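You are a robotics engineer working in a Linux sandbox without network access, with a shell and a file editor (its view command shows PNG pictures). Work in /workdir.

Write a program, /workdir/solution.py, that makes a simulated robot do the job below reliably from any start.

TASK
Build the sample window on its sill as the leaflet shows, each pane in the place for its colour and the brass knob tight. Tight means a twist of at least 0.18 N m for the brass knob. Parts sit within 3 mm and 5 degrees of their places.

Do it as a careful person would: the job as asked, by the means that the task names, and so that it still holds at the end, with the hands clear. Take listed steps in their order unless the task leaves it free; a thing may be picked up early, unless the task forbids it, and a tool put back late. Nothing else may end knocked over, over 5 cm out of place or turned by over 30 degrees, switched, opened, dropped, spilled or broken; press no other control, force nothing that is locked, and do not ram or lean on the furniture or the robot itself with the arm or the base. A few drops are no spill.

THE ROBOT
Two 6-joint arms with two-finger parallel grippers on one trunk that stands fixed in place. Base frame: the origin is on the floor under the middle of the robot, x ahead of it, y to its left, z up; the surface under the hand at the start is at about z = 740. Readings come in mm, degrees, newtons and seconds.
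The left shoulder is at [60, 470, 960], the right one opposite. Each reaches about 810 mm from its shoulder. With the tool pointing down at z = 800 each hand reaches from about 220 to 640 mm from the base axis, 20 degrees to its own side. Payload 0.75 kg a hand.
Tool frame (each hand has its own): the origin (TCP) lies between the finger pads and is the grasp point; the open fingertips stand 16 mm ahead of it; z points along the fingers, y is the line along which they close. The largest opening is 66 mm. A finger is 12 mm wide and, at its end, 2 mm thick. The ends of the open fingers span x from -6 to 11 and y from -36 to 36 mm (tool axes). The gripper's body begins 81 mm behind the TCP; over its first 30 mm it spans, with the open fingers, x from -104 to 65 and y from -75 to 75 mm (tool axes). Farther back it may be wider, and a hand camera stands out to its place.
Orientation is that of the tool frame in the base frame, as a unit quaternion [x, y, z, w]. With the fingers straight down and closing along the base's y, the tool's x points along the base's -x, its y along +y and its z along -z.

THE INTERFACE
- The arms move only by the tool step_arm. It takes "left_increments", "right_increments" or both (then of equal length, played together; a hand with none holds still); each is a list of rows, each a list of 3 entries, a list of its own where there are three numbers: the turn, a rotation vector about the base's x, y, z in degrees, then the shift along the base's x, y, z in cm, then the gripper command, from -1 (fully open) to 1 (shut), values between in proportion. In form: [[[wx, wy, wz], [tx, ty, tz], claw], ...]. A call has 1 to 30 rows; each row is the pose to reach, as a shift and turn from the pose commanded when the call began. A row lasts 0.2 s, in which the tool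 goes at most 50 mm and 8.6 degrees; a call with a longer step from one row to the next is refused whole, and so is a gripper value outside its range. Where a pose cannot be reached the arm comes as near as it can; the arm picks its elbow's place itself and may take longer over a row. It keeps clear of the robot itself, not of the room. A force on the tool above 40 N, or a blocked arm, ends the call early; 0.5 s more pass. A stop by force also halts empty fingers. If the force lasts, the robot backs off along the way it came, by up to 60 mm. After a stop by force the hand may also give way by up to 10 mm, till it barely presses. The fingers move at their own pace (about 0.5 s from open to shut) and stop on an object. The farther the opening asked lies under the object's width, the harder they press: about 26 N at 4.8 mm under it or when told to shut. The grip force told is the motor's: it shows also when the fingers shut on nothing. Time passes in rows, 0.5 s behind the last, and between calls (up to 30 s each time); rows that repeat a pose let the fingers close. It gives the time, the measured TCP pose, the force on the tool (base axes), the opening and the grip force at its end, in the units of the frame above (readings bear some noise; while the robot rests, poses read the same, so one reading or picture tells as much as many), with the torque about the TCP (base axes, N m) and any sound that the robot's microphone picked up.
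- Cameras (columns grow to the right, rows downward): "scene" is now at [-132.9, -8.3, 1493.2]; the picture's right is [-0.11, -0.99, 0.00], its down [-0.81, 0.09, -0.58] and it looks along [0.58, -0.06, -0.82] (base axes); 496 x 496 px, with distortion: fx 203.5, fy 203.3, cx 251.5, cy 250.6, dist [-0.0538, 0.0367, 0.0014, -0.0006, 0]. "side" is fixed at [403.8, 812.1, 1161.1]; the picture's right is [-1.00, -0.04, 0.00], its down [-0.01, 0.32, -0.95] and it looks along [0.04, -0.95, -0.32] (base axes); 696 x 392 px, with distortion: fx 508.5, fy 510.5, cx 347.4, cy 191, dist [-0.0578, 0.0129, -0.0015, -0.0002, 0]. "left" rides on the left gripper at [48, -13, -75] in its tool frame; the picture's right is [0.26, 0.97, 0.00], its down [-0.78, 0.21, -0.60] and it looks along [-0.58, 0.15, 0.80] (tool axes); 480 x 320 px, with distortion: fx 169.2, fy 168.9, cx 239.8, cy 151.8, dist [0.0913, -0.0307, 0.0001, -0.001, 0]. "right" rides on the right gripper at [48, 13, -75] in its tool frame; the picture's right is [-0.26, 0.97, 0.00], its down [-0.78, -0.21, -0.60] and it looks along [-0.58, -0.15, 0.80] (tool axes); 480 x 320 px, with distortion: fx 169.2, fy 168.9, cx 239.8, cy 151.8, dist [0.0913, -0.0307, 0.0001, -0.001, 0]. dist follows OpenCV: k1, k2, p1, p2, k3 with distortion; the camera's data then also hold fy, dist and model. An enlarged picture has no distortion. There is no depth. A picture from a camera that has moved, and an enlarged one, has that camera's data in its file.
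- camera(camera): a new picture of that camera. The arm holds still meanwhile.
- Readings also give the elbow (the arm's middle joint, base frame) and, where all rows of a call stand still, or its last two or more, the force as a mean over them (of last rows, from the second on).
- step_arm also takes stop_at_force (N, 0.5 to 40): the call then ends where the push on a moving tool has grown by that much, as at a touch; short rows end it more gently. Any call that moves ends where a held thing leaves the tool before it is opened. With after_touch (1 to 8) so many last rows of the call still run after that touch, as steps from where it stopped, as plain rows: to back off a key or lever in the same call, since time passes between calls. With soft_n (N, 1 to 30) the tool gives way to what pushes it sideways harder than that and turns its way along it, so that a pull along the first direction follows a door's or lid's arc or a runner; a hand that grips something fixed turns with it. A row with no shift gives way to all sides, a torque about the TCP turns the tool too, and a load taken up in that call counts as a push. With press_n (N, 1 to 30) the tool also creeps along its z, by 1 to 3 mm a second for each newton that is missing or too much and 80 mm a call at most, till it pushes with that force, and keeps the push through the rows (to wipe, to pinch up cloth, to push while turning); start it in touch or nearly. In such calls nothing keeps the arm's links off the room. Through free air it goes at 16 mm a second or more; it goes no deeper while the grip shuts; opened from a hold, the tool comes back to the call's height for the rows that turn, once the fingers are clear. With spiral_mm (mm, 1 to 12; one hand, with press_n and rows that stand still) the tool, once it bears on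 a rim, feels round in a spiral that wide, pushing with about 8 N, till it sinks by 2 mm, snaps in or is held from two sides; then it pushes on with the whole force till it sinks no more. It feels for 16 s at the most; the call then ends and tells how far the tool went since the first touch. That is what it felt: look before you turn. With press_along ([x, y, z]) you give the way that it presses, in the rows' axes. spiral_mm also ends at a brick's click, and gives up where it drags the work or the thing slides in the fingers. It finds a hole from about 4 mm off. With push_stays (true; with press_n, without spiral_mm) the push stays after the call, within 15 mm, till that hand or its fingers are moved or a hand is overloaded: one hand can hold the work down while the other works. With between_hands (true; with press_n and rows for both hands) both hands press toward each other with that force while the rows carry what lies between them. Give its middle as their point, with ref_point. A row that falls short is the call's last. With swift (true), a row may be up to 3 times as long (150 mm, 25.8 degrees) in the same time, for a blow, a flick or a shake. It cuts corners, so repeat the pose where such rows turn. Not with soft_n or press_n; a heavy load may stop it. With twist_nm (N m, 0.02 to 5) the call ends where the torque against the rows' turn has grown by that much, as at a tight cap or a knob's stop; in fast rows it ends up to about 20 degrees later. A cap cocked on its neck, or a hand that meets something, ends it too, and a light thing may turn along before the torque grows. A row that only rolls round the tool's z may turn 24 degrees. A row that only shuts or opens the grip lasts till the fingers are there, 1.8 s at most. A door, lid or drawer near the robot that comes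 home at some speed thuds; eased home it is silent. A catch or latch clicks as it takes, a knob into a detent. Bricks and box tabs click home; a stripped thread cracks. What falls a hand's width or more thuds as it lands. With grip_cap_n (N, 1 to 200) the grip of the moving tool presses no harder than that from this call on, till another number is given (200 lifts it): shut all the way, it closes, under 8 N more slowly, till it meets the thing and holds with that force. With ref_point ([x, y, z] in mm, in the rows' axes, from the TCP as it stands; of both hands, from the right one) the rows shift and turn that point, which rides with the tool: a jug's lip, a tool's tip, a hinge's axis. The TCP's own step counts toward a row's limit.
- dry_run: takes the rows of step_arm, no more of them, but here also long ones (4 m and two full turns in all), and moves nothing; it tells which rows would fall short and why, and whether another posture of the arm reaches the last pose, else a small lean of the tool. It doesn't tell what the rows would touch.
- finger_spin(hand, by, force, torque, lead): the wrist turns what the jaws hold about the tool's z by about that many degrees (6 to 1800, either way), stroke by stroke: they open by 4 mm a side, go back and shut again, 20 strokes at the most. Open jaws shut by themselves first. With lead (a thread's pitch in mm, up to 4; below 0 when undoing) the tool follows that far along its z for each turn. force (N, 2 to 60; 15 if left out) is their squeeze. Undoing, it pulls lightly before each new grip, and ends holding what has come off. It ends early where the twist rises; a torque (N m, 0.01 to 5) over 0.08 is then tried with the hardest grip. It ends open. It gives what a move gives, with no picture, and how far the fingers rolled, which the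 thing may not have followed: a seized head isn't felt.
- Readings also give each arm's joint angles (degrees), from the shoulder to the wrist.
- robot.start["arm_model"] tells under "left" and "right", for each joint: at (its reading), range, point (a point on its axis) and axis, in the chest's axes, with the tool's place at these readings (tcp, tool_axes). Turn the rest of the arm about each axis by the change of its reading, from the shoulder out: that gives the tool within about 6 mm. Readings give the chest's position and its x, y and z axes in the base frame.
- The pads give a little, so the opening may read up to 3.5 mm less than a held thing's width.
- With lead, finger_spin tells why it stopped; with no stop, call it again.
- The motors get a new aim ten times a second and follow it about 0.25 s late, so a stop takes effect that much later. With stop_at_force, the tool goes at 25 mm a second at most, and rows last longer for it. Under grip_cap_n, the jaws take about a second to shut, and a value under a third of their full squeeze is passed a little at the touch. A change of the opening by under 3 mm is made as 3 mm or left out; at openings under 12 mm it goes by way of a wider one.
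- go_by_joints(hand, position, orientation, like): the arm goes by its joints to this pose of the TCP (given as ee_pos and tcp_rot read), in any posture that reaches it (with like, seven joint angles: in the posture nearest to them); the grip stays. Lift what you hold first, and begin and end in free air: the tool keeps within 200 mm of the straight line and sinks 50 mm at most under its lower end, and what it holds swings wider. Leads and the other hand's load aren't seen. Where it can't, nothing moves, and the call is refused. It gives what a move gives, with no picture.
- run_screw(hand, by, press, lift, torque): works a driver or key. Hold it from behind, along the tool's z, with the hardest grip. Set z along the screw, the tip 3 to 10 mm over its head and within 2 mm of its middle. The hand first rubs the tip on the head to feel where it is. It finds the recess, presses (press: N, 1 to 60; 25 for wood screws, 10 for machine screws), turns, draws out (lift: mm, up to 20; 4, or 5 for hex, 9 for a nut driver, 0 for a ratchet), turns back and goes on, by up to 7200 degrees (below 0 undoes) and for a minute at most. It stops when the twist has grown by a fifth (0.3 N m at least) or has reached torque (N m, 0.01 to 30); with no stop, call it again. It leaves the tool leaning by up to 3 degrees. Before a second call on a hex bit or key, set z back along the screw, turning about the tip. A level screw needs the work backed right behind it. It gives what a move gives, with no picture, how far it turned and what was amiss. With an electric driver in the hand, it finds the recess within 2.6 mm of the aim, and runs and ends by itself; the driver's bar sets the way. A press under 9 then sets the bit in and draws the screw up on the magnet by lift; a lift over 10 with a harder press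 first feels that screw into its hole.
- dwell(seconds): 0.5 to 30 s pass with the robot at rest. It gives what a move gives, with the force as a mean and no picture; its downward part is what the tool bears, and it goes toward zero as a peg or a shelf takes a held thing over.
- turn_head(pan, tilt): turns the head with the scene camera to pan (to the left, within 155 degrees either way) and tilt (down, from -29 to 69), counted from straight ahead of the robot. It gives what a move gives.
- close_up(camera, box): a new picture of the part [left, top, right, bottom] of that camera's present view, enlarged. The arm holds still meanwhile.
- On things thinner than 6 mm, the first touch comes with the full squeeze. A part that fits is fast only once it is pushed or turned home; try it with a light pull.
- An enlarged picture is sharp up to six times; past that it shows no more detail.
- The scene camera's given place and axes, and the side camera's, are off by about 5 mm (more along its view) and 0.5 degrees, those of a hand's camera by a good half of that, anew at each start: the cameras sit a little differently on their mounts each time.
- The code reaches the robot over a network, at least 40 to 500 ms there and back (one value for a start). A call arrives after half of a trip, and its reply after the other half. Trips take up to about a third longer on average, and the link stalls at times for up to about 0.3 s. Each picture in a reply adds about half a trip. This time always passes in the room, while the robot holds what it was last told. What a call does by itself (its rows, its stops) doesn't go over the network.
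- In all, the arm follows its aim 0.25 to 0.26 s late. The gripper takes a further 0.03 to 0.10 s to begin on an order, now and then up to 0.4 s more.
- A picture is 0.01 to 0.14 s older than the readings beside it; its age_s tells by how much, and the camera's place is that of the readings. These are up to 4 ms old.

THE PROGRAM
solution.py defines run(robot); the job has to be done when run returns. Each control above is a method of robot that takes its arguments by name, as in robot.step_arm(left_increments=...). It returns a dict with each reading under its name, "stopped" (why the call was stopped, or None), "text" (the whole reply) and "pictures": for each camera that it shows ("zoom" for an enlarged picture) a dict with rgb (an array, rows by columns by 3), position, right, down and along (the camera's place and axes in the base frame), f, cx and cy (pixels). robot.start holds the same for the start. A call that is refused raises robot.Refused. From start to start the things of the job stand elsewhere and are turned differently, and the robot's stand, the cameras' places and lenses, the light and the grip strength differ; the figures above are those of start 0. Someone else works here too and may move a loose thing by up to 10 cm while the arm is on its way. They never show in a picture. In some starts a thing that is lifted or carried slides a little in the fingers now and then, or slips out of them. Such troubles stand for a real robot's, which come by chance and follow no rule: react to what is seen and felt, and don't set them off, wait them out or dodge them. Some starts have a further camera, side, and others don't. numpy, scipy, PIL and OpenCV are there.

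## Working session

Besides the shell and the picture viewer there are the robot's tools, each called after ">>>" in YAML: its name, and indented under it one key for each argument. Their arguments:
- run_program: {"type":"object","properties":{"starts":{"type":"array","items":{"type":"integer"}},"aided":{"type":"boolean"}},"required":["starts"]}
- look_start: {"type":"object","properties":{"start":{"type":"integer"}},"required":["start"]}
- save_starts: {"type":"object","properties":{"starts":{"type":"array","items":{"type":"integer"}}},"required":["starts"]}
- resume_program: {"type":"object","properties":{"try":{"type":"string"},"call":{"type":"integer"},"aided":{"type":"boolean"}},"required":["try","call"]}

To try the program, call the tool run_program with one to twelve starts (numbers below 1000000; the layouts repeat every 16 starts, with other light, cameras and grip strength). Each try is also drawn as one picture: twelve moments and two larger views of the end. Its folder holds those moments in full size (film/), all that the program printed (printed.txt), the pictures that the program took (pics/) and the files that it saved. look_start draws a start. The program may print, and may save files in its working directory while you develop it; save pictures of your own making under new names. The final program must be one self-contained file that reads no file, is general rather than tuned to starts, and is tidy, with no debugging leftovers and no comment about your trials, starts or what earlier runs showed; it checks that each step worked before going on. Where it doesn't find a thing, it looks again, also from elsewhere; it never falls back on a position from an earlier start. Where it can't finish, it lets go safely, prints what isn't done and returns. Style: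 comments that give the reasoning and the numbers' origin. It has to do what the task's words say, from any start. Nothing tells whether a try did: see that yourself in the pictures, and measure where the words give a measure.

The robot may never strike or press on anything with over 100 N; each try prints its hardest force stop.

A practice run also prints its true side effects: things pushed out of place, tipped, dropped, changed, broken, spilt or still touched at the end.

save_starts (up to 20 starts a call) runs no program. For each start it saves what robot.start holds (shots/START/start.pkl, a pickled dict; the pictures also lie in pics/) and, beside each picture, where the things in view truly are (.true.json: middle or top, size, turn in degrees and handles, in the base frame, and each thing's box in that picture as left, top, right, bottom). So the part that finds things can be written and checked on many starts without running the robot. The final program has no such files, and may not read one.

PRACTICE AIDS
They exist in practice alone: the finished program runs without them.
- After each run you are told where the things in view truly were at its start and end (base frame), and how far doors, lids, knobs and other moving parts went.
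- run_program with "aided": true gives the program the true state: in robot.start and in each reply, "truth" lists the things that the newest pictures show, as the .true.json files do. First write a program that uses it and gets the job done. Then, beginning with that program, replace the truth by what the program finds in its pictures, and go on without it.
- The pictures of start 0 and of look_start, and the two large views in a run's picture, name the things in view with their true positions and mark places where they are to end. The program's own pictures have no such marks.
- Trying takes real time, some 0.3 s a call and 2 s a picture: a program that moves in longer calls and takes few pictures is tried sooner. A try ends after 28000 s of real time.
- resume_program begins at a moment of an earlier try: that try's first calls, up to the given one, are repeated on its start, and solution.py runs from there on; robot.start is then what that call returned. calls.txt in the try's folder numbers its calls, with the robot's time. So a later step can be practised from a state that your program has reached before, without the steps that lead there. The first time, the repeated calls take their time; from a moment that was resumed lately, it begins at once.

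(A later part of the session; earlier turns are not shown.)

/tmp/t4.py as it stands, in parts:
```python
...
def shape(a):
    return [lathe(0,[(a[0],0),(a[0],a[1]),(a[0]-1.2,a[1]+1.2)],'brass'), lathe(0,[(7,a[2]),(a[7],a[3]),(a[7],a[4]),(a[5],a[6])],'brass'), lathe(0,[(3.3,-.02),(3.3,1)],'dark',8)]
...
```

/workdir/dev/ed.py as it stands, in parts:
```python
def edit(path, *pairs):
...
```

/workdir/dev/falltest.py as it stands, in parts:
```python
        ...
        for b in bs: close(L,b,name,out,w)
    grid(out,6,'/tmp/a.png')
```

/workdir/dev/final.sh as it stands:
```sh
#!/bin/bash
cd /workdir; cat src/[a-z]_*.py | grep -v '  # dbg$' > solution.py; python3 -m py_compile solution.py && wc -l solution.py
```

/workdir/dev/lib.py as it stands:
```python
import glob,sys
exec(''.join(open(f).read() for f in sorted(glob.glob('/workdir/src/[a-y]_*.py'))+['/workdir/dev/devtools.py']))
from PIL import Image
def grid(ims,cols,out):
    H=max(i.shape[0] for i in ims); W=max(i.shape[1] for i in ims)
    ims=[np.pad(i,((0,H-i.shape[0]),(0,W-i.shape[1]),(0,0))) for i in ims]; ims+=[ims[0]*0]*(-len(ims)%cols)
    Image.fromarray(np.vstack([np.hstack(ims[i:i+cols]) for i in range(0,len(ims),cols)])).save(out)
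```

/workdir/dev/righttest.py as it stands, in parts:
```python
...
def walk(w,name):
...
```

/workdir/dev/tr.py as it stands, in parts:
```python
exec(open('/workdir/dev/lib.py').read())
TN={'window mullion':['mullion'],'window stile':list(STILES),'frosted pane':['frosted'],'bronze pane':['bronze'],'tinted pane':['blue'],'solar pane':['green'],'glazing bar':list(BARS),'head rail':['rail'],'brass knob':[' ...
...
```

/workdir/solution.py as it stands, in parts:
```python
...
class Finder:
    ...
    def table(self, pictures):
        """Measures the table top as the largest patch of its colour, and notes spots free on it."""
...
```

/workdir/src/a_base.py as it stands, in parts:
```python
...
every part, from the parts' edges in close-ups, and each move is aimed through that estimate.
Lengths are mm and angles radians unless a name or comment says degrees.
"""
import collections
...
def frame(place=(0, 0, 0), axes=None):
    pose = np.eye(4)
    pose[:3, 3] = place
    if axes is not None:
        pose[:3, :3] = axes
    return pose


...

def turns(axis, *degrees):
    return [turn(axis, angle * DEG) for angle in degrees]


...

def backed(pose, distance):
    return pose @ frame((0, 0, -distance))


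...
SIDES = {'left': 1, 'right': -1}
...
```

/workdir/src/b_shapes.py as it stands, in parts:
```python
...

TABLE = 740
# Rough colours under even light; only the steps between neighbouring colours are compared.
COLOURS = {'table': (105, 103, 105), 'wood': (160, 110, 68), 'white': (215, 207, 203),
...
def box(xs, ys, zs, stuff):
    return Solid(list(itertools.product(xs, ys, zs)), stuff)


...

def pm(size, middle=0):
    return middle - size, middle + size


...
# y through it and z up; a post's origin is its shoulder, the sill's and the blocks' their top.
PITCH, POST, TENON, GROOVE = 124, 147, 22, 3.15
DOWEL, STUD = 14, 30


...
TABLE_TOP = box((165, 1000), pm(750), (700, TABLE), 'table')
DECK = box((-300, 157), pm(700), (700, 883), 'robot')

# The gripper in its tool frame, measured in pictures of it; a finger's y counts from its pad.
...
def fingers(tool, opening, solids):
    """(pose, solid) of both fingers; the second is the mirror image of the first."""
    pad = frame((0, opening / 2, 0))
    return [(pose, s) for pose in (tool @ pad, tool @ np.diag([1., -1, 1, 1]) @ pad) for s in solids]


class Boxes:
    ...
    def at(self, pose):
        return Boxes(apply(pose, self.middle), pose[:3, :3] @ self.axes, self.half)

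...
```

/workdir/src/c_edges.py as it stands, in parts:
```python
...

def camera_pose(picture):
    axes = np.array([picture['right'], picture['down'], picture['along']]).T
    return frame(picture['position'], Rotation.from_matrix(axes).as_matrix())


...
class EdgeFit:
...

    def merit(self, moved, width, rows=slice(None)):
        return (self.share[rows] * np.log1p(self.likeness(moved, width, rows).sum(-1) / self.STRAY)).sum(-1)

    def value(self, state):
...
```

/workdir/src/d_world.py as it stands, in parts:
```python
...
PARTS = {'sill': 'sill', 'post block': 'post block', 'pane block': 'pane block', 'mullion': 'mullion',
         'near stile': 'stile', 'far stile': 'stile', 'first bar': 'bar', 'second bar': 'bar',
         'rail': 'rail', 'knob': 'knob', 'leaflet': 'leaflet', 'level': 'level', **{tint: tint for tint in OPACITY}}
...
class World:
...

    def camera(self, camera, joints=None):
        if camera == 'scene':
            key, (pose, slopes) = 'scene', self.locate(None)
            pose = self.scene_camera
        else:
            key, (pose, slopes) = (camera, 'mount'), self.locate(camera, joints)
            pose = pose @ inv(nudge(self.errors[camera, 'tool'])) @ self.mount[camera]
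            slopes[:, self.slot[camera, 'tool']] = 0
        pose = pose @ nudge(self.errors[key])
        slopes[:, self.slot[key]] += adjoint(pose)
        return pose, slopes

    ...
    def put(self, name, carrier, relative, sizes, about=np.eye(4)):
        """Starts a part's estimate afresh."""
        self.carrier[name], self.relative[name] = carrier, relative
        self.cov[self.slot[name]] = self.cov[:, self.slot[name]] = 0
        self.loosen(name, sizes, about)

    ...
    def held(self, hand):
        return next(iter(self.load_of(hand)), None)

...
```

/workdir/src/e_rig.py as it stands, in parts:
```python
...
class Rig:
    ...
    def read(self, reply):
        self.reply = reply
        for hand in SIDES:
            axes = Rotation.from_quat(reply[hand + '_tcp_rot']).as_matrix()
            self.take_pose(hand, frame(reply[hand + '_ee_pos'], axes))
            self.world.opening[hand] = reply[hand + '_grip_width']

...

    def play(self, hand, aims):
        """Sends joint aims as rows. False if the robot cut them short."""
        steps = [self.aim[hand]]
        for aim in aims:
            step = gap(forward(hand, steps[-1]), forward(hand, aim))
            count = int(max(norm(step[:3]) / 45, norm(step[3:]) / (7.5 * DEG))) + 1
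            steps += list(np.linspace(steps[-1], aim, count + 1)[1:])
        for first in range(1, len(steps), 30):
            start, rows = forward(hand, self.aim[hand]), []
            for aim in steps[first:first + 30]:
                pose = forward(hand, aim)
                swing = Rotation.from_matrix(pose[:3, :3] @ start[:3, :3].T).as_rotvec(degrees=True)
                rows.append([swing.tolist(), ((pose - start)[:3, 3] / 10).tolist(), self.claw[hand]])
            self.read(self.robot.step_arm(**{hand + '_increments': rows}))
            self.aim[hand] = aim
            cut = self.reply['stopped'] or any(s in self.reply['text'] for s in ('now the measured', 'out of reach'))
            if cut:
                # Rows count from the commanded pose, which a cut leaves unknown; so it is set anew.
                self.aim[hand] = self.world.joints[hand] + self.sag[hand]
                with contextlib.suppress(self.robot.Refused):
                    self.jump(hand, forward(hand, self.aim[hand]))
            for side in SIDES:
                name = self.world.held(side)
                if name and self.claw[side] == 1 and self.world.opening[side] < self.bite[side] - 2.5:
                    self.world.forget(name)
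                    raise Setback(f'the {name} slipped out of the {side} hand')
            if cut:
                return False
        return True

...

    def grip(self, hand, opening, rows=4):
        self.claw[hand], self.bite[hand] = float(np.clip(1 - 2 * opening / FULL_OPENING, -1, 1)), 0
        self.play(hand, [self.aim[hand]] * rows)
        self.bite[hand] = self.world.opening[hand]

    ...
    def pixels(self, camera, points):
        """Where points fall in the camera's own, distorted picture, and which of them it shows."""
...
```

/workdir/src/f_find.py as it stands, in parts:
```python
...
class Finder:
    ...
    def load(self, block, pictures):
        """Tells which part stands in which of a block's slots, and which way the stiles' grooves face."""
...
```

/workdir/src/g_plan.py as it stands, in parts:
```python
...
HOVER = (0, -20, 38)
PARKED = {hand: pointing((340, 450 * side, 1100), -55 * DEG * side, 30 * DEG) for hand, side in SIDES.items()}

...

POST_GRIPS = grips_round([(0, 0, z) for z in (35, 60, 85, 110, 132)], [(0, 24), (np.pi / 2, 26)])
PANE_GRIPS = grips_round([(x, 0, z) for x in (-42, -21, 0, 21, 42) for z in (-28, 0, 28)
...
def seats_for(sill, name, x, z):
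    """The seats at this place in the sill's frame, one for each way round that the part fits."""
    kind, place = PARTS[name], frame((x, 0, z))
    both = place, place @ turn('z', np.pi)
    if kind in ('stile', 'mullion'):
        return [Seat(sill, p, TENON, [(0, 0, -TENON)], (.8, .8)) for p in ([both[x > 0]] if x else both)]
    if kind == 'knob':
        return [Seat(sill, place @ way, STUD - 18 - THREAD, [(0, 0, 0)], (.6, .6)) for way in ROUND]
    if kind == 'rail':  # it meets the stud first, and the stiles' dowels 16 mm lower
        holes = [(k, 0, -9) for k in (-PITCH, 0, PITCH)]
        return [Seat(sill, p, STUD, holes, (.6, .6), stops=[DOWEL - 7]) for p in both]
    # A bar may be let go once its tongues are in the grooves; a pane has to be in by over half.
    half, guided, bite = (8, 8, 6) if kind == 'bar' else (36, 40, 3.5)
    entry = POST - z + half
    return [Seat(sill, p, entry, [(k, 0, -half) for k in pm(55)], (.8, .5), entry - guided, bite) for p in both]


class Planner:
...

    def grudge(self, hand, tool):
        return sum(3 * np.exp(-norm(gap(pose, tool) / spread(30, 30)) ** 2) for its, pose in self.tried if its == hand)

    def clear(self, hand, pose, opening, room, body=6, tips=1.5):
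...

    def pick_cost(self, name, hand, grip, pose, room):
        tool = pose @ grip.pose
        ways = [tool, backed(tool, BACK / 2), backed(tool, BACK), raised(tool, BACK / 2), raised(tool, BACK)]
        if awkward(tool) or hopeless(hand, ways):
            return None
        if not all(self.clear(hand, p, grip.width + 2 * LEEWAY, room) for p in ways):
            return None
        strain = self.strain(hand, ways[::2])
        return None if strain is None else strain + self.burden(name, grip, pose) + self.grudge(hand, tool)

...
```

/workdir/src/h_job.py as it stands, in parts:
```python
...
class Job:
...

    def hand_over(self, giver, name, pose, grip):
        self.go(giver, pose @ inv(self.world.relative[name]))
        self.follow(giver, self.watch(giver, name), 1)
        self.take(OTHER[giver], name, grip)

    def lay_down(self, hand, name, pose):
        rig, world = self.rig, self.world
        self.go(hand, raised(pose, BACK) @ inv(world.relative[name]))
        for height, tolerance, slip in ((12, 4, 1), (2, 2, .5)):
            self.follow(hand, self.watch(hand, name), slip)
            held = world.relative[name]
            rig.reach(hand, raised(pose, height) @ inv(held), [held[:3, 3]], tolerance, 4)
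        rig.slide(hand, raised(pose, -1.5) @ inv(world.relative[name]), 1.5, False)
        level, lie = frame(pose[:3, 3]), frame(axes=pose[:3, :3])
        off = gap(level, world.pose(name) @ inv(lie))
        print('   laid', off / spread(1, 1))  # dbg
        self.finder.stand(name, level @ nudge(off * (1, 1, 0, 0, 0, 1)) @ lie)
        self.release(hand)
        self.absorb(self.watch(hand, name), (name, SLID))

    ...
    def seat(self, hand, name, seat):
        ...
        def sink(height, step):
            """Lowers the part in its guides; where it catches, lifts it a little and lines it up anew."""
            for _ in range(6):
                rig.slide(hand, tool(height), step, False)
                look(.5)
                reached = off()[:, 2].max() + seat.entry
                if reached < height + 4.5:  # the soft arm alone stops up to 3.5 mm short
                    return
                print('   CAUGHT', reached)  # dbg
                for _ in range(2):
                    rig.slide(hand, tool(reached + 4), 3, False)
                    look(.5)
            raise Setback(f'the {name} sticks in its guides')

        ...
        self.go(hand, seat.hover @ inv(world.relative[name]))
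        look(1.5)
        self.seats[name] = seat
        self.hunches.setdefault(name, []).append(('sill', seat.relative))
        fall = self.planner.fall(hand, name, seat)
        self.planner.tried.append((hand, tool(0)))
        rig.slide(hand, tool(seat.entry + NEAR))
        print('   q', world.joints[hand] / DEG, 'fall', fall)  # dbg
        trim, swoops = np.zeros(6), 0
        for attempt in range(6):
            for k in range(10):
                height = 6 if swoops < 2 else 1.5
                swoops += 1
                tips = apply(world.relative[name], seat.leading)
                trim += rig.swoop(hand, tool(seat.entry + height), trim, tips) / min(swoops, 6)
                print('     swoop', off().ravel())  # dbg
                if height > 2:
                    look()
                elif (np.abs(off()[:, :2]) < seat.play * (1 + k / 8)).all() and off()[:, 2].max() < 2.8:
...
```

```bash
cd /workdir; rm -rf runs/02[5-8]_*/pics runs/03[0-6]_*/pics; cat > /tmp/e3.py <<'E'
exec(open('dev/ed.py').read())
edit('a_base.py',
('''Lengths are mm and angles radians unless a name or comment says degrees.
''','''
World is that estimate, Rig drives the robot by it, Finder finds things by their colours, Planner
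chooses grips and paths, and Job takes the leaflet's steps and checks each of them.
Poses are 4 x 4 matrices. Lengths are mm and angles radians unless a name or comment says degrees.
'''),
('''def turns(axis, *degrees):
''','''def turns(axis, *degrees):
'''),
('''def backed(pose, distance):
''','''def backed(pose, distance):
    """The pose drawn back along its own z, which for a tool is along the fingers."""
'''))
edit('b_shapes.py',
('''TABLE = 740
''','''TABLE = 740  # height of the table's top, from the robot's description
'''),
('''def pm(size, middle=0):
''','''def pm(size, middle=0):
    """The range of plus and minus size."""
'''),
('''PITCH, POST, TENON, GROOVE = 124, 147, 22, 3.15
DOWEL, STUD = 14, 30
''','''PITCH, POST, TENON = 124, 147, 22  # from post to post; a post's height over and under its shoulder
GROOVE = 3.15                      # half a groove's width
DOWEL, STUD = 14, 30               # heights of the pins on a stile and on the mullion
'''),
('''DECK = box((-300, 157), pm(700), (700, 883), 'robot')
''','''DECK = box((-300, 157), pm(700), (700, 883), 'robot')  # the platform on which the arms stand
'''))
edit('c_edges.py',
('''def camera_pose(picture):''','''def camera_pose(picture):'''),
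('''    def merit(self, moved, width, rows=slice(None)):
''','''    def merit(self, moved, width, rows=slice(None)):
        """Log likelihood of the points lying that far (pixels) across their edges."""
'''))
edit('d_world.py',
('''    def camera(self, camera, joints=None):
''','''    def camera(self, camera, joints=None):
        """As locate, for the head's camera or a hand's."""
'''),
('''        """Starts a part's estimate afresh."""''','''        """Begins a part's estimate afresh."""'''),
('''        for attempt in range(6):
            rows =''','''        # Edges are matched anew after each step, until it moves hardly any by over 1.5 pixels.
        for attempt in range(6):
            rows ='''))
edit('e_rig.py',
('''    def play(self, hand, aims):
        """Sends joint aims as rows. False if the robot cut them short."""
        steps = [self.aim[hand]]
''','''    def play(self, hand, aims):
        """Sends joint aims as rows. False if the robot cut them short."""
        # A call takes 30 rows of up to 50 mm and 8.6 degrees each.
        steps = [self.aim[hand]]
'''),
('''            for side in SIDES:
                name = self.world.held(side)
''','''            # The thinnest part is 5 mm, so fingers that close by half of that have lost theirs.
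            for side in SIDES:
                name = self.world.held(side)
'''),
('''    def grip(self, hand, opening, rows=4):
''','''    def grip(self, hand, opening, rows=4):
        """Sets the fingers' opening (0: shut with full force), and notes what it comes to."""
'''))
edit('g_plan.py',
('''PARKED = {''','''# The hands wait here, out of the head's view and over the tallest thing on the table.
PARKED = {'''),
('''POST_GRIPS = ''','''# The widths are the parts' own; the points lie along each part, where the pads have a full face.
POST_GRIPS = '''),
('''    def pick_cost(self, name, hand, grip, pose, room):
''','''    def pick_cost(self, name, hand, grip, pose, room):
        """Cost of taking (or laying down) a part at this pose with this grip; None if that cannot be."""
'''),
('''    def grudge(self, hand, tool):
''','''    def grudge(self, hand, tool):
        """A cost for a pose near one that has led to a setback in this step."""
'''),
('''    kind, place = PARTS[name], frame((x, 0, z))
''','''    # The plays are the guides' clearances and, for the posts, some of their tenons' chamfer.
    kind, place = PARTS[name], frame((x, 0, z))
'''))
edit('h_job.py',
('''    def hand_over(self, giver, name, pose, grip):
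''','''    def hand_over(self, giver, name, pose, grip):
        """Holds a part at a pose in the air, where the other hand takes it."""
'''),
('''    def lay_down(self, hand, name, pose):
''','''    def lay_down(self, hand, name, pose):
        """Lowers a held part to a pose on the table, and lets go once it bears."""
'''),
('''        trim, swoops = np.zeros(6), 0
''','''        # Two swoops well over the mouth learn the arm's lag and are looked at. Low ones follow until
        # one lands within the play; then the part dips in, and the pictures tell whether it has.
        trim, swoops = np.zeros(6), 0
'''))
E
python3 /tmp/e3.py; dev/final.sh; awk 'length>120' solution.py; python3 - <<'E'
import ast,re
s=open('/workdir/solution.py').read(); t=ast.parse(s)
defs=set()
for n in ast.walk(t):
    if isinstance(n,(ast.FunctionDef,ast.ClassDef)): defs.add(n.name)
for n in t.body:
    if isinstance(n,ast.Assign):
        for x in ast.walk(n.targets[0]):
            if isinstance(x,ast.Name): defs.add(x.id)
used={n.id for n in ast.walk(t) if isinstance(n,ast.Name) and isinstance(n.ctx,ast.Load)}|{n.attr for n in ast.walk(t) if isinstance(n,ast.Attribute)}
print('unused',defs-used)
for f in ast.walk(t):
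    if isinstance(f,ast.FunctionDef):
        st={n.id for n in ast.walk(f) if isinstance(n,ast.Name) and isinstance(n.ctx,ast.Store)}|{a.arg for a in f.args.args}
        ld={n.id for n in ast.walk(f) if isinstance(n,ast.Name) and isinstance(n.ctx,ast.Load)}
        u=st-ld-{'_','self'}
        if u: print(f.name,u)
import builtins
allst={n.id for n in ast.walk(t) if isinstance(n,ast.Name) and isinstance(n.ctx,ast.Store)}|{a.arg for a in ast.walk(t) if isinstance(a,ast.arg)}|defs|set(dir(builtins))|{'np','cv2','collections','contextlib','functools','itertools','ndimage','ConvexHull','Rotation','setback'}
print('undefined',{n.id for n in ast.walk(t) if isinstance(n,ast.Name)}-allst)
sa={n.attr for n in ast.walk(t) if isinstance(n,ast.Attribute) and isinstance(n.ctx,ast.Store)}-{n.attr for n in ast.walk(t) if isinstance(n,ast.Attribute) and isinstance(n.ctx,ast.Load)}
print('attrs never read',sa)
E
grep -n -i "start\b\|trial\|layout\|run " solution.py | grep "#\|\"\"\"" ; grep -n -B3 -A2 "^# -----" solution.py | head -80
```

```text
2465 solution.py
unused {'__init__', '__add__'}
seat {'attempt'}
undefined set()
attrs never read set()
102:# Link lengths and ranges are those of robot.start["arm_model"], whose third joint is fixed. The
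19-from scipy.spatial import ConvexHull
20-from scipy.spatial.transform import Rotation
21-
22:# ---------------------------------------------------------------- rigid motions
23-
24-DEG = np.pi / 180
--
97-    return np.r_[np.ones(3) * shift, np.ones(3) * degrees * DEG]
98-
99-
100:# ---------------------------------------------------------------- the arms' kinematics
101-
102-# Link lengths and ranges are those of robot.start["arm_model"], whose third joint is fixed. The
--
153-    return frame(place) @ turn('z', heading) @ turn('y', np.pi - tilt)
154-
155-
156:# ---------------------------------------------------------------- shapes
157-
158-TABLE = 740  # height of the table's top, from the robot's description
--
294-        return min(enough, apart.max(1).min())
295-
296-
297:# ---------------------------------------------------------------- edges in pictures
298-
299-def camera_pose(picture):
--
480-        return best
481-
482-
483:# ---------------------------------------------------------------- the estimate of robot and parts
484-
485-# Errors of one arm and their size before any picture: its joints' zeros (the wrist's make up most
--
686-                score = weight @ (matched[its] - SEEN - .05) / np.sqrt(weight.sum())
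687-                seen[name] = Match(its.sum(), matched[its].mean(), score)
688-        return seen
689:# ---------------------------------------------------------------- moving and looking
690-
691-# Each joint stops this far short of its aim (dry friction), and gravity holds it this far off;
--
896-        return [picture for picture in (self.shoot(*view) for view in views) if picture]
897-
898-
899:# ---------------------------------------------------------------- finding things
900-
901-# Each material's colour against the table's, as in OPPONENTS: mean and spread of its lit and of
--
1319-        for name in set(names) & set(STILES):
1320-            way = max(turns('z', 0, 180), key=lambda way: sum(s.groove(world.pose(name) @ way) for s in sights))
1321-            world.put(name, block, world.relative[name] @ way, spread((.6, .6, .3), (.7, .7, 1)))
1322:# ---------------------------------------------------------------- planning
1323-
1324-PAD = 8       # the pads bear on a part this far ahead of the tool's origin
--
1847-        return None
1848-
1849-
1850:# ---------------------------------------------------------------- the job
1851-
1852-LOOSE = ('rail', *BARS, 'knob')
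```

```bash
cd /workdir; python3 - <<'E'
exec(open('dev/ed.py').read())
edit('h_job.py',("        for attempt in range(6):\n            for k in range(10):","        for _ in range(6):\n            for k in range(10):"))
import glob
fs=sorted(glob.glob('src/[a-z]_*.py'))
for f in fs:
    s=open(f).read().strip('\n')+'\n'
    open(f,'w').write(s if f==fs[-1] else s+'\n\n')
E
dev/final.sh; python3 -c "
import solution; print('ok')"; grep -c "" solution.py; grep -n -B3 "^# -----\|^def run" solution.py | grep -c '^[0-9]*-$'; cp solution.py dev/final_038.py
```

```text
2469 solution.py
ok
2469
19
```

>>> run_program:
  starts: [96,98,99,100,101,102,104,108]

```text
start 96: the program ran to its end; ended at 2336 s after 1429 calls; force stops 0; side effects: none; picture: runs/038_start96/film.png
truly, at the start (base frame, mm): window stile middle [646.0, 276.0, 837.0], turned -80.0 degrees; window mullion middle [577.0, 264.0, 845.0], turned -80.0 degrees; window stile middle [508.0, 252.0, 837.0], turned 100.0 degrees; frosted pane middle [563.0, -293.0, 781.0], turned -88.0 degrees; bronze pane middle [463.0, -296.0, 781.0], turned -88.0 degrees; tinted pane middle [613.0, -291.0, 781.0], turned -88.0 degrees; solar pane middle [513.0, -294.0, 781.0], turned -88.0 degrees; glazing bar middle [359.0, 83.0, 748.0], turned -92.0 degrees; glazing bar middle [336.0, -92.0, 748.0], turned -134.0 degrees; head rail middle [427.0, -16.0, 749.0], turned -96.0 degrees; brass knob middle [412.0, 176.0, 752.0], turned 57.0 degrees; pane block middle [538.0, -294.0, 750.0], turned -88.0 degrees; window sill middle [525.0, -10.0, 755.0], turned -90.0 degrees
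truly, at the end (base frame, mm): window stile middle [525.0, 114.0, 839.0], turned -90.0 degrees; window mullion middle [525.0, -10.0, 848.0], turned -91.0 degrees; window stile middle [525.0, -134.0, 839.0], turned 90.0 degrees; frosted pane middle [525.0, 52.0, 802.0], turned -90.0 degrees; bronze pane middle [525.0, -72.0, 802.0], turned -90.0 degrees; tinted pane middle [525.0, 52.0, 884.0], turned 90.0 degrees; solar pane middle [525.0, -72.0, 884.0], turned -90.0 degrees; glazing bar middle [525.0, 52.0, 843.0], turned -90.0 degrees; glazing bar middle [525.0, -72.0, 843.0], turned 90.0 degrees; head rail middle [525.0, -10.0, 926.0], turned -90.0 degrees; brass knob middle [525.0, -10.0, 947.0], turned 100.0 degrees; pane block middle [536.0, -294.0, 750.0], turned -88.0 degrees
Setback: the blue or the sill is not where it should be.
Setback: the blue is not where it was.
Setback: the blue is not between the fingers.
The window is built and the knob is tight.

start 98: the program ran to its end; ended at 1941 s after 1068 calls; force stops 0; side effects: none; picture: runs/038_start98/film.png
truly, at the start (base frame, mm): window stile middle [546.0, 335.0, 837.0], turned -97.0 degrees; window mullion middle [476.0, 344.0, 845.0], turned -97.0 degrees; window stile middle [407.0, 353.0, 837.0], turned 83.0 degrees; frosted pane middle [468.0, -258.0, 781.0], turned -93.0 degrees; bronze pane middle [368.0, -252.0, 781.0], turned -93.0 degrees; tinted pane middle [518.0, -261.0, 781.0], turned -93.0 degrees; solar pane middle [418.0, -255.0, 781.0], turned -93.0 degrees; glazing bar middle [248.0, 105.0, 748.0], turned 88.0 degrees; glazing bar middle [247.0, -49.0, 748.0], turned 95.0 degrees; head rail middle [339.0, 7.0, 749.0], turned -84.0 degrees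; brass knob middle [307.0, 211.0, 752.0], turned -129.0 degrees; pane block middle [443.0, -257.0, 750.0], turned -93.0 degrees; post block middle [476.0, 344.0, 754.0], turned -97.0 degrees; window sill middle [475.0, 40.0, 755.0], turned -90.0 degrees; leaflet middle [711.0, 24.0, 873.0], turned -95.0 degrees
truly, at the end (base frame, mm): window stile middle [475.0, 164.0, 839.0], turned -90.0 degrees; window mullion middle [475.0, 40.0, 848.0], turned 89.0 degrees; window stile middle [475.0, -83.0, 839.0], turned 90.0 degrees; frosted pane middle [475.0, 103.0, 802.0], turned -90.0 degrees; bronze pane middle [475.0, -22.0, 802.0], turned 90.0 degrees; tinted pane middle [474.0, 102.0, 884.0], turned -90.0 degrees; solar pane middle [475.0, -22.0, 884.0], turned -90.0 degrees; glazing bar middle [475.0, 103.0, 843.0], turned 90.0 degrees; glazing bar middle [475.0, -21.0, 843.0], turned 90.0 degrees; head rail middle [475.0, 40.0, 926.0], turned -90.0 degrees; brass knob middle [475.0, 40.0, 947.0], turned -65.0 degrees; post block middle [477.0, 344.0, 754.0], turned -97.0 degrees; pane block middle [442.0, -257.0, 750.0], turned -93.0 degrees
The window is built and the knob is tight.

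start 99: the program ran to its end; ended at 1596 s after 1056 calls; force stops 0; side effects: none; picture: runs/038_start99/film.png
truly, at the start (base frame, mm): window stile middle [644.0, 289.0, 837.0], turned -60.0 degrees; window mullion middle [583.0, 254.0, 845.0], turned -60.0 degrees; window stile middle [523.0, 219.0, 837.0], turned 120.0 degrees; frosted pane middle [533.0, -393.0, 781.0], turned -66.0 degrees; bronze pane middle [442.0, -434.0, 781.0], turned -66.0 degrees; tinted pane middle [579.0, -372.0, 781.0], turned -66.0 degrees; solar pane middle [488.0, -413.0, 781.0], turned -66.0 degrees; glazing bar middle [299.0, -149.0, 748.0], turned -97.0 degrees; glazing bar middle [365.0, -93.0, 748.0], turned -94.0 degrees; head rail middle [418.0, -72.0, 749.0], turned -90.0 degrees; brass knob middle [399.0, -264.0, 752.0], turned -63.0 degrees; pane block middle [511.0, -403.0, 750.0], turned -66.0 degrees; window sill middle [525.0, -60.0, 755.0], turned -90.0 degrees
truly, at the end (base frame, mm): window stile middle [525.0, 64.0, 839.0], turned -90.0 degrees; window mullion middle [525.0, -60.0, 848.0], turned -92.0 degrees; window stile middle [525.0, -184.0, 839.0], turned 90.0 degrees; frosted pane middle [525.0, 2.0, 802.0], turned 90.0 degrees; bronze pane middle [525.0, -123.0, 802.0], turned -90.0 degrees; tinted pane middle [525.0, 2.0, 884.0], turned 90.0 degrees; solar pane middle [525.0, -122.0, 884.0], turned -90.0 degrees; glazing bar middle [525.0, 2.0, 843.0], turned 90.0 degrees; glazing bar middle [525.0, -122.0, 843.0], turned -90.0 degrees; head rail middle [524.0, -60.0, 926.0], turned -90.0 degrees; brass knob middle [525.0, -60.0, 947.0], turned 157.0 degrees; pane block middle [511.0, -403.0, 750.0], turned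 -66.0 degrees
The window is built and the knob is tight.

start 100: the program ran to its end; ended at 2166 s after 1155 calls; force stops 0; side effects: none; picture: runs/038_start100/film.png
truly, at the start (base frame, mm): window stile middle [496.0, 308.0, 837.0], turned -82.0 degrees; window mullion middle [427.0, 298.0, 845.0], turned -82.0 degrees; window stile middle [358.0, 289.0, 837.0], turned 98.0 degrees; frosted pane middle [441.0, -285.0, 781.0], turned -89.0 degrees; bronze pane middle [341.0, -287.0, 781.0], turned -89.0 degrees; tinted pane middle [491.0, -285.0, 781.0], turned -89.0 degrees; solar pane middle [391.0, -286.0, 781.0], turned -89.0 degrees; glazing bar middle [315.0, 415.0, 748.0], turned -7.0 degrees; glazing bar middle [362.0, -162.0, 748.0], turned 180.0 degrees; head rail middle [300.0, 27.0, 749.0], turned -93.0 degrees; brass knob middle [538.0, 20.0, 752.0], turned 44.0 degrees; window sill middle [425.0, 40.0, 755.0], turned -90.0 degrees; pane block middle [416.0, -286.0, 750.0], turned -89.0 degrees; post block middle [427.0, 298.0, 754.0], turned -82.0 degrees
truly, at the end (base frame, mm): window stile middle [425.0, -84.0, 839.0], turned 89.0 degrees; window mullion middle [425.0, 40.0, 848.0], turned -92.0 degrees; window stile middle [425.0, 164.0, 839.0], turned -90.0 degrees; frosted pane middle [425.0, 103.0, 802.0], turned -90.0 degrees; bronze pane middle [425.0, -22.0, 802.0], turned 90.0 degrees; tinted pane middle [425.0, 102.0, 884.0], turned -90.0 degrees; solar pane middle [424.0, -22.0, 884.0], turned 90.0 degrees; glazing bar middle [425.0, 103.0, 843.0], turned 90.0 degrees; glazing bar middle [424.0, -22.0, 843.0], turned -90.0 degrees; head rail middle [425.0, 40.0, 926.0], turned -90.0 degrees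; brass knob middle [424.0, 40.0, 947.0], turned 69.0 degrees; post block middle [427.0, 298.0, 754.0], turned -82.0 degrees; pane block middle [416.0, -285.0, 750.0], turned -89.0 degrees
Setback: the knob is not where it was.
Setback: the far stile is not where it was.
The window is built and the knob is tight.

start 101: the program ran to its end; ended at 2132 s after 1180 calls; force stops 0; side effects: none; picture: runs/038_start101/film.png
truly, at the start (base frame, mm): window stile middle [633.0, 177.0, 837.0], turned -108.0 degrees; window mullion middle [567.0, 199.0, 845.0], turned -108.0 degrees; window stile middle [500.0, 221.0, 837.0], turned 72.0 degrees; frosted pane middle [564.0, -423.0, 781.0], turned -123.0 degrees; bronze pane middle [481.0, -368.0, 781.0], turned -123.0 degrees; tinted pane middle [606.0, -450.0, 781.0], turned -123.0 degrees; solar pane middle [523.0, -395.0, 781.0], turned -123.0 degrees; glazing bar middle [386.0, 157.0, 748.0], turned -84.0 degrees; glazing bar middle [346.0, -315.0, 748.0], turned 36.0 degrees; head rail middle [420.0, -93.0, 749.0], turned -85.0 degrees; brass knob middle [359.0, -22.0, 752.0], turned 170.0 degrees; window sill middle [525.0, -60.0, 755.0], turned -90.0 degrees; post block middle [567.0, 199.0, 754.0], turned -108.0 degrees; pane block middle [544.0, -409.0, 750.0], turned -123.0 degrees
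truly, at the end (base frame, mm): window stile middle [525.0, -184.0, 839.0], turned 90.0 degrees; window mullion middle [525.0, -60.0, 848.0], turned -92.0 degrees; window stile middle [525.0, 64.0, 839.0], turned -90.0 degrees; frosted pane middle [525.0, 3.0, 802.0], turned -90.0 degrees; bronze pane middle [525.0, -122.0, 802.0], turned -90.0 degrees; tinted pane middle [526.0, 2.0, 884.0], turned -90.0 degrees; solar pane middle [525.0, -122.0, 884.0], turned -90.0 degrees; glazing bar middle [525.0, 2.0, 843.0], turned -90.0 degrees; glazing bar middle [525.0, -122.0, 843.0], turned -90.0 degrees; head rail middle [525.0, -60.0, 926.0], turned -90.0 degrees; brass knob middle [526.0, -60.0, 947.0], turned 80.0 degrees; pane block middle [543.0, -409.0, 750.0], turned -123.0 degrees
Setback: the left arm has no free way.
Setback: the frosted cannot be seated as it is held.
The window is built and the knob is tight.

start 102: the program ran to its end; ended at 1878 s after 1110 calls; force stops 0; side effects: none; picture: runs/038_start102/film.png
truly, at the start (base frame, mm): window stile middle [462.0, 373.0, 837.0], turned -72.0 degrees; window mullion middle [395.0, 352.0, 845.0], turned -72.0 degrees; window stile middle [329.0, 331.0, 837.0], turned 108.0 degrees; frosted pane middle [399.0, -254.0, 781.0], turned -90.0 degrees; bronze pane middle [299.0, -254.0, 781.0], turned -90.0 degrees; tinted pane middle [449.0, -254.0, 781.0], turned -90.0 degrees; solar pane middle [349.0, -254.0, 781.0], turned -90.0 degrees; glazing bar middle [229.0, 68.0, 748.0], turned 78.0 degrees; glazing bar middle [322.0, -133.0, 748.0], turned 23.0 degrees; head rail middle [311.0, 98.0, 749.0], turned -94.0 degrees; brass knob middle [551.0, 77.0, 752.0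], turned 95.0 degrees; pane block middle [374.0, -254.0, 750.0], turned -90.0 degrees; window sill middle [425.0, 90.0, 755.0], turned -90.0 degrees; post block middle [395.0, 352.0, 754.0], turned -72.0 degrees; leaflet middle [722.0, 167.0, 873.0], turned -102.0 degrees
truly, at the end (base frame, mm): window stile middle [425.0, -34.0, 839.0], turned 90.0 degrees; window mullion middle [425.0, 90.0, 848.0], turned -92.0 degrees; window stile middle [425.0, 214.0, 839.0], turned -90.0 degrees; frosted pane middle [425.0, 153.0, 802.0], turned -90.0 degrees; bronze pane middle [425.0, 28.0, 802.0], turned 90.0 degrees; tinted pane middle [425.0, 152.0, 884.0], turned -90.0 degrees; solar pane middle [425.0, 28.0, 884.0], turned -90.0 degrees; glazing bar middle [425.0, 153.0, 843.0], turned 90.0 degrees; glazing bar middle [425.0, 28.0, 843.0], turned -90.0 degrees; head rail middle [425.0, 90.0, 926.0], turned -90.0 degrees; brass knob middle [425.0, 90.0, 947.0], turned 16.0 degrees; post block middle [395.0, 352.0, 754.0], turned -72.0 degrees; pane block middle [374.0, -254.0, 750.0], turned -90.0 degrees
Setback: the left arm has no free way.
Setback: the right arm cannot reach there.
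The window is built and the knob is tight.

start 104: the program ran to its end; ended at 1805 s after 1187 calls; force stops 0; side effects: none; picture: runs/038_start104/film.png
truly, at the start (base frame, mm): window stile middle [555.0, 230.0, 837.0], turned -104.0 degrees; window mullion middle [487.0, 247.0, 845.0], turned -104.0 degrees; window stile middle [419.0, 264.0, 837.0], turned 76.0 degrees; frosted pane middle [634.0, -348.0, 781.0], turned -97.0 degrees; bronze pane middle [534.0, -336.0, 781.0], turned -97.0 degrees; tinted pane middle [683.0, -354.0, 781.0], turned -97.0 degrees; solar pane middle [584.0, -342.0, 781.0], turned -97.0 degrees; glazing bar middle [401.0, 106.0, 748.0], turned 87.0 degrees; glazing bar middle [380.0, -116.0, 748.0], turned -102.0 degrees; head rail middle [457.0, -20.0, 749.0], turned -94.0 degrees; brass knob middle [677.0, -184.0, 752.0], turned 49.0 degrees; post block middle [487.0, 247.0, 754.0], turned -104.0 degrees; window sill middle [575.0, -60.0, 755.0], turned -90.0 degrees
truly, at the end (base frame, mm): window stile middle [575.0, 64.0, 839.0], turned -90.0 degrees; window mullion middle [575.0, -60.0, 848.0], turned 89.0 degrees; window stile middle [575.0, -184.0, 839.0], turned 90.0 degrees; frosted pane middle [575.0, 2.0, 802.0], turned -90.0 degrees; bronze pane middle [575.0, -122.0, 802.0], turned -90.0 degrees; tinted pane middle [575.0, 1.0, 884.0], turned -90.0 degrees; solar pane middle [575.0, -123.0, 884.0], turned -90.0 degrees; glazing bar middle [575.0, -123.0, 843.0], turned 90.0 degrees; glazing bar middle [575.0, 2.0, 843.0], turned -90.0 degrees; head rail middle [575.0, -61.0, 926.0], turned -90.0 degrees; brass knob middle [575.0, -60.0, 947.0], turned -24.0 degrees;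 post block middle [485.0, 248.0, 754.0], turned -104.0 degrees
Setback: the left arm has no free way.
The window is built and the knob is tight.

start 108: the program ran to its end; ended at 900 s after 497 calls; force stops 0; side effects: none; picture: runs/038_start108/film.png
truly, at the start (base frame, mm): window stile middle [726.0, 315.0, 837.0], turned -112.0 degrees; window mullion middle [661.0, 342.0, 845.0], turned -112.0 degrees; window stile middle [597.0, 368.0, 837.0], turned 68.0 degrees; frosted pane middle [612.0, -246.0, 781.0], turned -57.0 degrees; bronze pane middle [528.0, -301.0, 781.0], turned -57.0 degrees; tinted pane middle [654.0, -219.0, 781.0], turned -57.0 degrees; solar pane middle [570.0, -274.0, 781.0], turned -57.0 degrees; glazing bar middle [395.0, 82.0, 748.0], turned 143.0 degrees; glazing bar middle [397.0, -151.0, 748.0], turned 24.0 degrees; head rail middle [480.0, 85.0, 749.0], turned -92.0 degrees; brass knob middle [393.0, -22.0, 752.0], turned 153.0 degrees; pane block middle [591.0, -260.0, 750.0], turned -57.0 degrees; window sill middle [575.0, 40.0, 755.0], turned -90.0 degrees
truly, at the end (base frame, mm): window stile middle [575.0, -84.0, 839.0], turned 90.0 degrees; window mullion middle [575.0, 40.0, 847.0], turned -90.0 degrees; window stile middle [575.0, 164.0, 839.0], turned -90.0 degrees; frosted pane middle [499.0, -197.0, 742.0], turned 33.0 degrees; bronze pane middle [575.0, -22.0, 802.0], turned 90.0 degrees; tinted pane middle [656.0, -218.0, 781.0], turned -57.0 degrees; solar pane middle [574.0, -275.0, 781.0], turned -57.0 degrees; glazing bar middle [395.0, 82.0, 748.0], turned 143.0 degrees; glazing bar middle [397.0, -151.0, 748.0], turned 24.0 degrees; head rail middle [480.0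, 85.0, 749.0], turned -92.0 degrees; brass knob middle [393.0, -22.0, 752.0], turned 153.0 degrees
Setback: the frosted slipped out of the right hand.
Setback: the frosted is out of reach.
Setback: the frosted is out of reach.
Setback: the frosted is out of reach.
Setback: the frosted is out of reach.
Setback: the frosted is out of reach.
Setback: the frosted is out of reach.
Setback: the frosted is out of reach.
Stopped, because the frosted is out of reach.
Not done: the blue is not in its place; the first bar is not in its place; the frosted is not in its place; the green is not in its place; the knob is not in its place; the rail is not in its place; the second bar is not in its place; the knob is not tight.
```

```bash
cd /workdir; ls runs/038_start108 runs/038_start108/film; ls runs/038_start108/pics | wc -l; grep -n "" runs/038_start108/calls.txt | sed -n '380,497p' | cut -c1-170
```

```text
runs/038_start108:
calls.txt
film
film.png
pics
printed.txt
solution.py

runs/038_start108/film:
00_0s.png
01_45s.png
02_75s.png
03_105s.png
04_169s.png
05_226s.png
06_266s.png
07_340s.png
08_433s.png
09_540s.png
10_687s.png
11_900s.png
658
380:380 587.5 s close_up
381:381 588.5 s step_arm
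382:382 588.6 s close_up
383:383 588.8 s close_up
384:384 589.0 s close_up
385:385 589.1 s close_up
386:386 591.9 s step_arm
387:387 592.0 s close_up
388:388 592.2 s close_up
389:389 592.4 s close_up
390:390 592.5 s close_up
391:391 596.9 s step_arm
392:392 597.0 s close_up
393:393 597.1 s close_up
394:394 597.3 s close_up
395:395 597.5 s close_up
396:396 599.9 s step_arm
397:397 602.7 s step_arm
398:398 602.8 s close_up
399:399 603.0 s close_up
400:400 603.2 s close_up
401:401 613.4 s step_arm
402:402 620.3 s step_arm
403:403 626.9 s step_arm
404:404 628.7 s step_arm
405:405 628.8 s close_up
406:406 629.0 s close_up
407:407 629.1 s close_up
408:408 631.2 s step_arm
409:409 633.6 s step_arm
410:410 633.7 s close_up
411:411 633.9 s close_up
412:412 634.1 s close_up
413:413 637.1 s step_arm
414:414 639.1 s step_arm
415:415 642.7 s step_arm
416:416 642.8 s close_up
417:417 643.0 s close_up
418:418 643.1 s close_up
419:419 648.4 s step_arm
420:420 649.2 s go_by_joints
421:421 651.6 s step_arm
422:422 654.5 s step_arm
423:423 654.6 s close_up
424:424 654.7 s close_up
425:425 659.2 s step_arm
426:426 659.3 s close_up
427:427 659.5 s close_up
428:428 659.7 s close_up
429:429 668.7 s close_up
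430:430 686.7 s close_up
431:431 686.9 s close_up
432:432 687.1 s close_up
433:433 689.8 s close_up
434:434 689.9 s close_up
435:435 690.1 s close_up
436:436 690.3 s close_up
437:437 690.4 s close_up
438:438 717.5 s close_up
439:439 717.6 s close_up
440:440 717.8 s close_up
441:441 720.2 s close_up
442:442 720.4 s close_up
443:443 720.6 s close_up
444:444 720.7 s close_up
445:445 720.9 s close_up
446:446 747.8 s close_up
447:447 748.0 s close_up
448:448 748.1 s close_up
449:449 750.6 s close_up
450:450 750.8 s close_up
451:451 750.9 s close_up
452:452 751.1 s close_up
453:453 751.3 s close_up
454:454 777.8 s close_up
455:455 778.0 s close_up
456:456 778.1 s close_up
457:457 780.8 s close_up
458:458 781.0 s close_up
459:459 781.1 s close_up
460:460 781.3 s close_up
461:461 781.5 s close_up
462:462 808.0 s close_up
463:463 808.1 s close_up
464:464 808.3 s close_up
465:465 811.5 s close_up
466:466 811.6 s close_up
467:467 811.8 s close_up
468:468 812.0 s close_up
469:469 812.1 s close_up
470:470 839.5 s close_up
471:471 839.6 s close_up
472:472 839.8 s close_up
473:473 842.2 s close_up
474:474 842.4 s close_up
475:475 842.5 s close_up
476:476 842.7 s close_up
477:477 842.9 s close_up
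478:478 869.8 s close_up
479:479 870.0 s close_up
480:480 870.2 s close_up
481:481 874.3 s step_arm
482:482 878.3 s step_arm
483:483 878.5 s close_up
484:484 878.6 s close_up
485:485 878.8 s close_up
486:486 882.2 s step_arm
487:487 884.6 s step_arm
488:488 889.9 s step_arm
489:489 891.3 s step_arm
490:490 894.9 s step_arm
491:491 895.0 s close_up
492:492 895.2 s close_up
493:493 895.3 s close_up
494:494 899.9 s step_arm
495:495 900.0 s close_up
496:496 900.2 s close_up
497:497 900.4 s close_up
```

View /workdir/runs/038_start108/film.png

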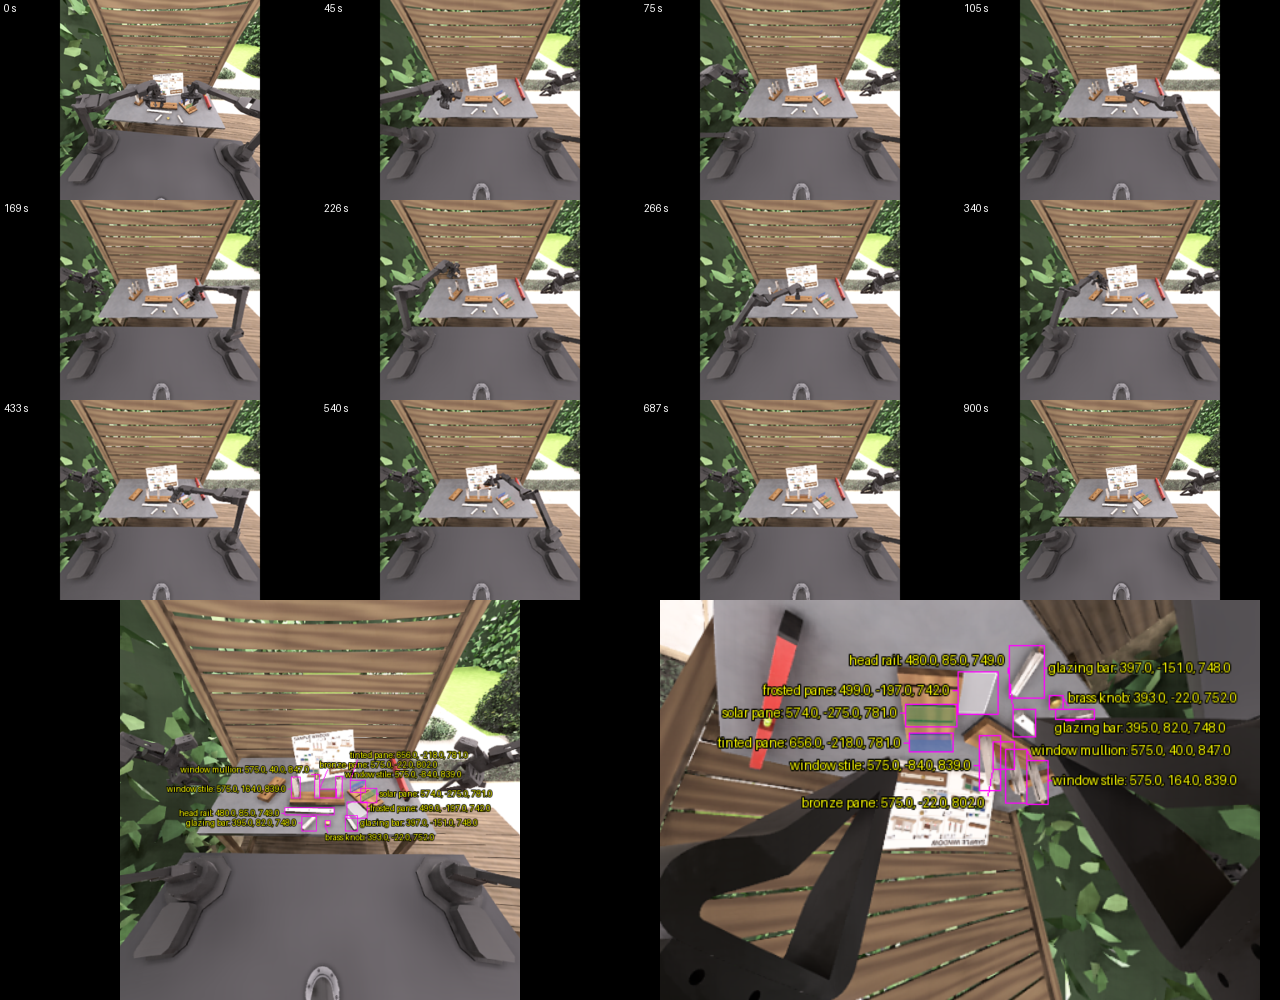

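```bash
cd /workdir; ls runs/038_start108/pics | grep png | sed -n '240,290p' | tr '\n' ' '; cat dev/pics.py | head -20
```

```text
417_zoom.png 418_zoom.png 419_zoom.png 420_zoom.png 422_zoom.png 423_zoom.png 424_zoom.png 425_zoom.png 427_zoom.png 428_zoom.png 429_zoom.png 430_zoom.png 434_zoom.png 435_zoom.png 436_zoom.png 441_zoom.png 442_zoom.png 443_zoom.png 446_zoom.png 447_zoom.png 448_zoom.png 453_zoom.png 454_zoom.png 455_zoom.png 460_zoom.png 461_zoom.png 463_zoom.png 464_zoom.png 465_zoom.png 466_zoom.png 467_zoom.png 469_zoom.png 470_zoom.png 471_zoom.png 472_zoom.png 473_zoom.png 474_zoom.png 475_zoom.png 476_zoom.png 477_zoom.png 478_zoom.png 479_zoom.png 480_zoom.png 481_zoom.png 482_zoom.png 483_zoom.png 484_zoom.png 486_zoom.png 487_zoom.png 488_zoom.png 489_zoom.png __name__='x'; exec(open('/workdir/dev/tr.py').read())
import json
def state_world(d,label):
    s=pickle.load(open('%s/state_%s.pkl'%(d,label),'rb')); w=World(); w.__dict__.update(s['world']); w.table=Solid(s['table'],'table'); return w
def raw(d,n):
    p=json.load(open('%s/pics/%03d_zoom.json'%(d,n))); p['rgb']=np.array(Image.open('%s/pics/%03d_zoom.png'%(d,n)).convert('RGB')); return p
def pics(d,w,ns,hand,opening):
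    ps=[raw(d,n) for n in ns]
    for p in ps:
        p['camera']='scene' if p['rgb'].shape[0]>400 else hand
        if p['camera']==hand: w.moved(hand,inverse(hand,camera_pose(p)@inv(w.mount[hand]))); w.opening[hand]=opening
    return [dict(p,joints=dict(w.joints),opening=dict(w.opening)) for p in ps]
```

```bash
cd /workdir; python3 - <<'E'
exec(open('dev/lib.py').read())
import json
d='runs/038_start108/pics/'
ns=[441,442,443,446,447,448,453,454,455,460,461,464]
ims=[]
for n in ns:
    im=np.array(Image.open(d+'%03d_zoom.png'%n).convert('RGB')); im=cv2.resize(im,(int(im.shape[1]*320/im.shape[0]),320)).copy(); cv2.putText(im,str(n),(5,20),0,.7,(255,255,0),2); ims.append(im)
    print(n,np.round(json.load(open(d+'%03d_zoom.json'%n))['position']))
grid(ims,3,'/tmp/a.png')
E
```

```text
441 [-126.   -0. 1502.]
442 [ 524. -227.  913.]
443 [ 524. -227.  913.]
446 [-126.   -0. 1502.]
447 [ 531. -238.  893.]
448 [ 531. -238.  893.]
453 [-126.   -0. 1502.]
454 [ 536. -247.  916.]
455 [ 536. -247.  916.]
460 [ 286.  500. 1148.]
461 [ 458. -225. 1028.]
464 [-126.   -0. 1502.]
```

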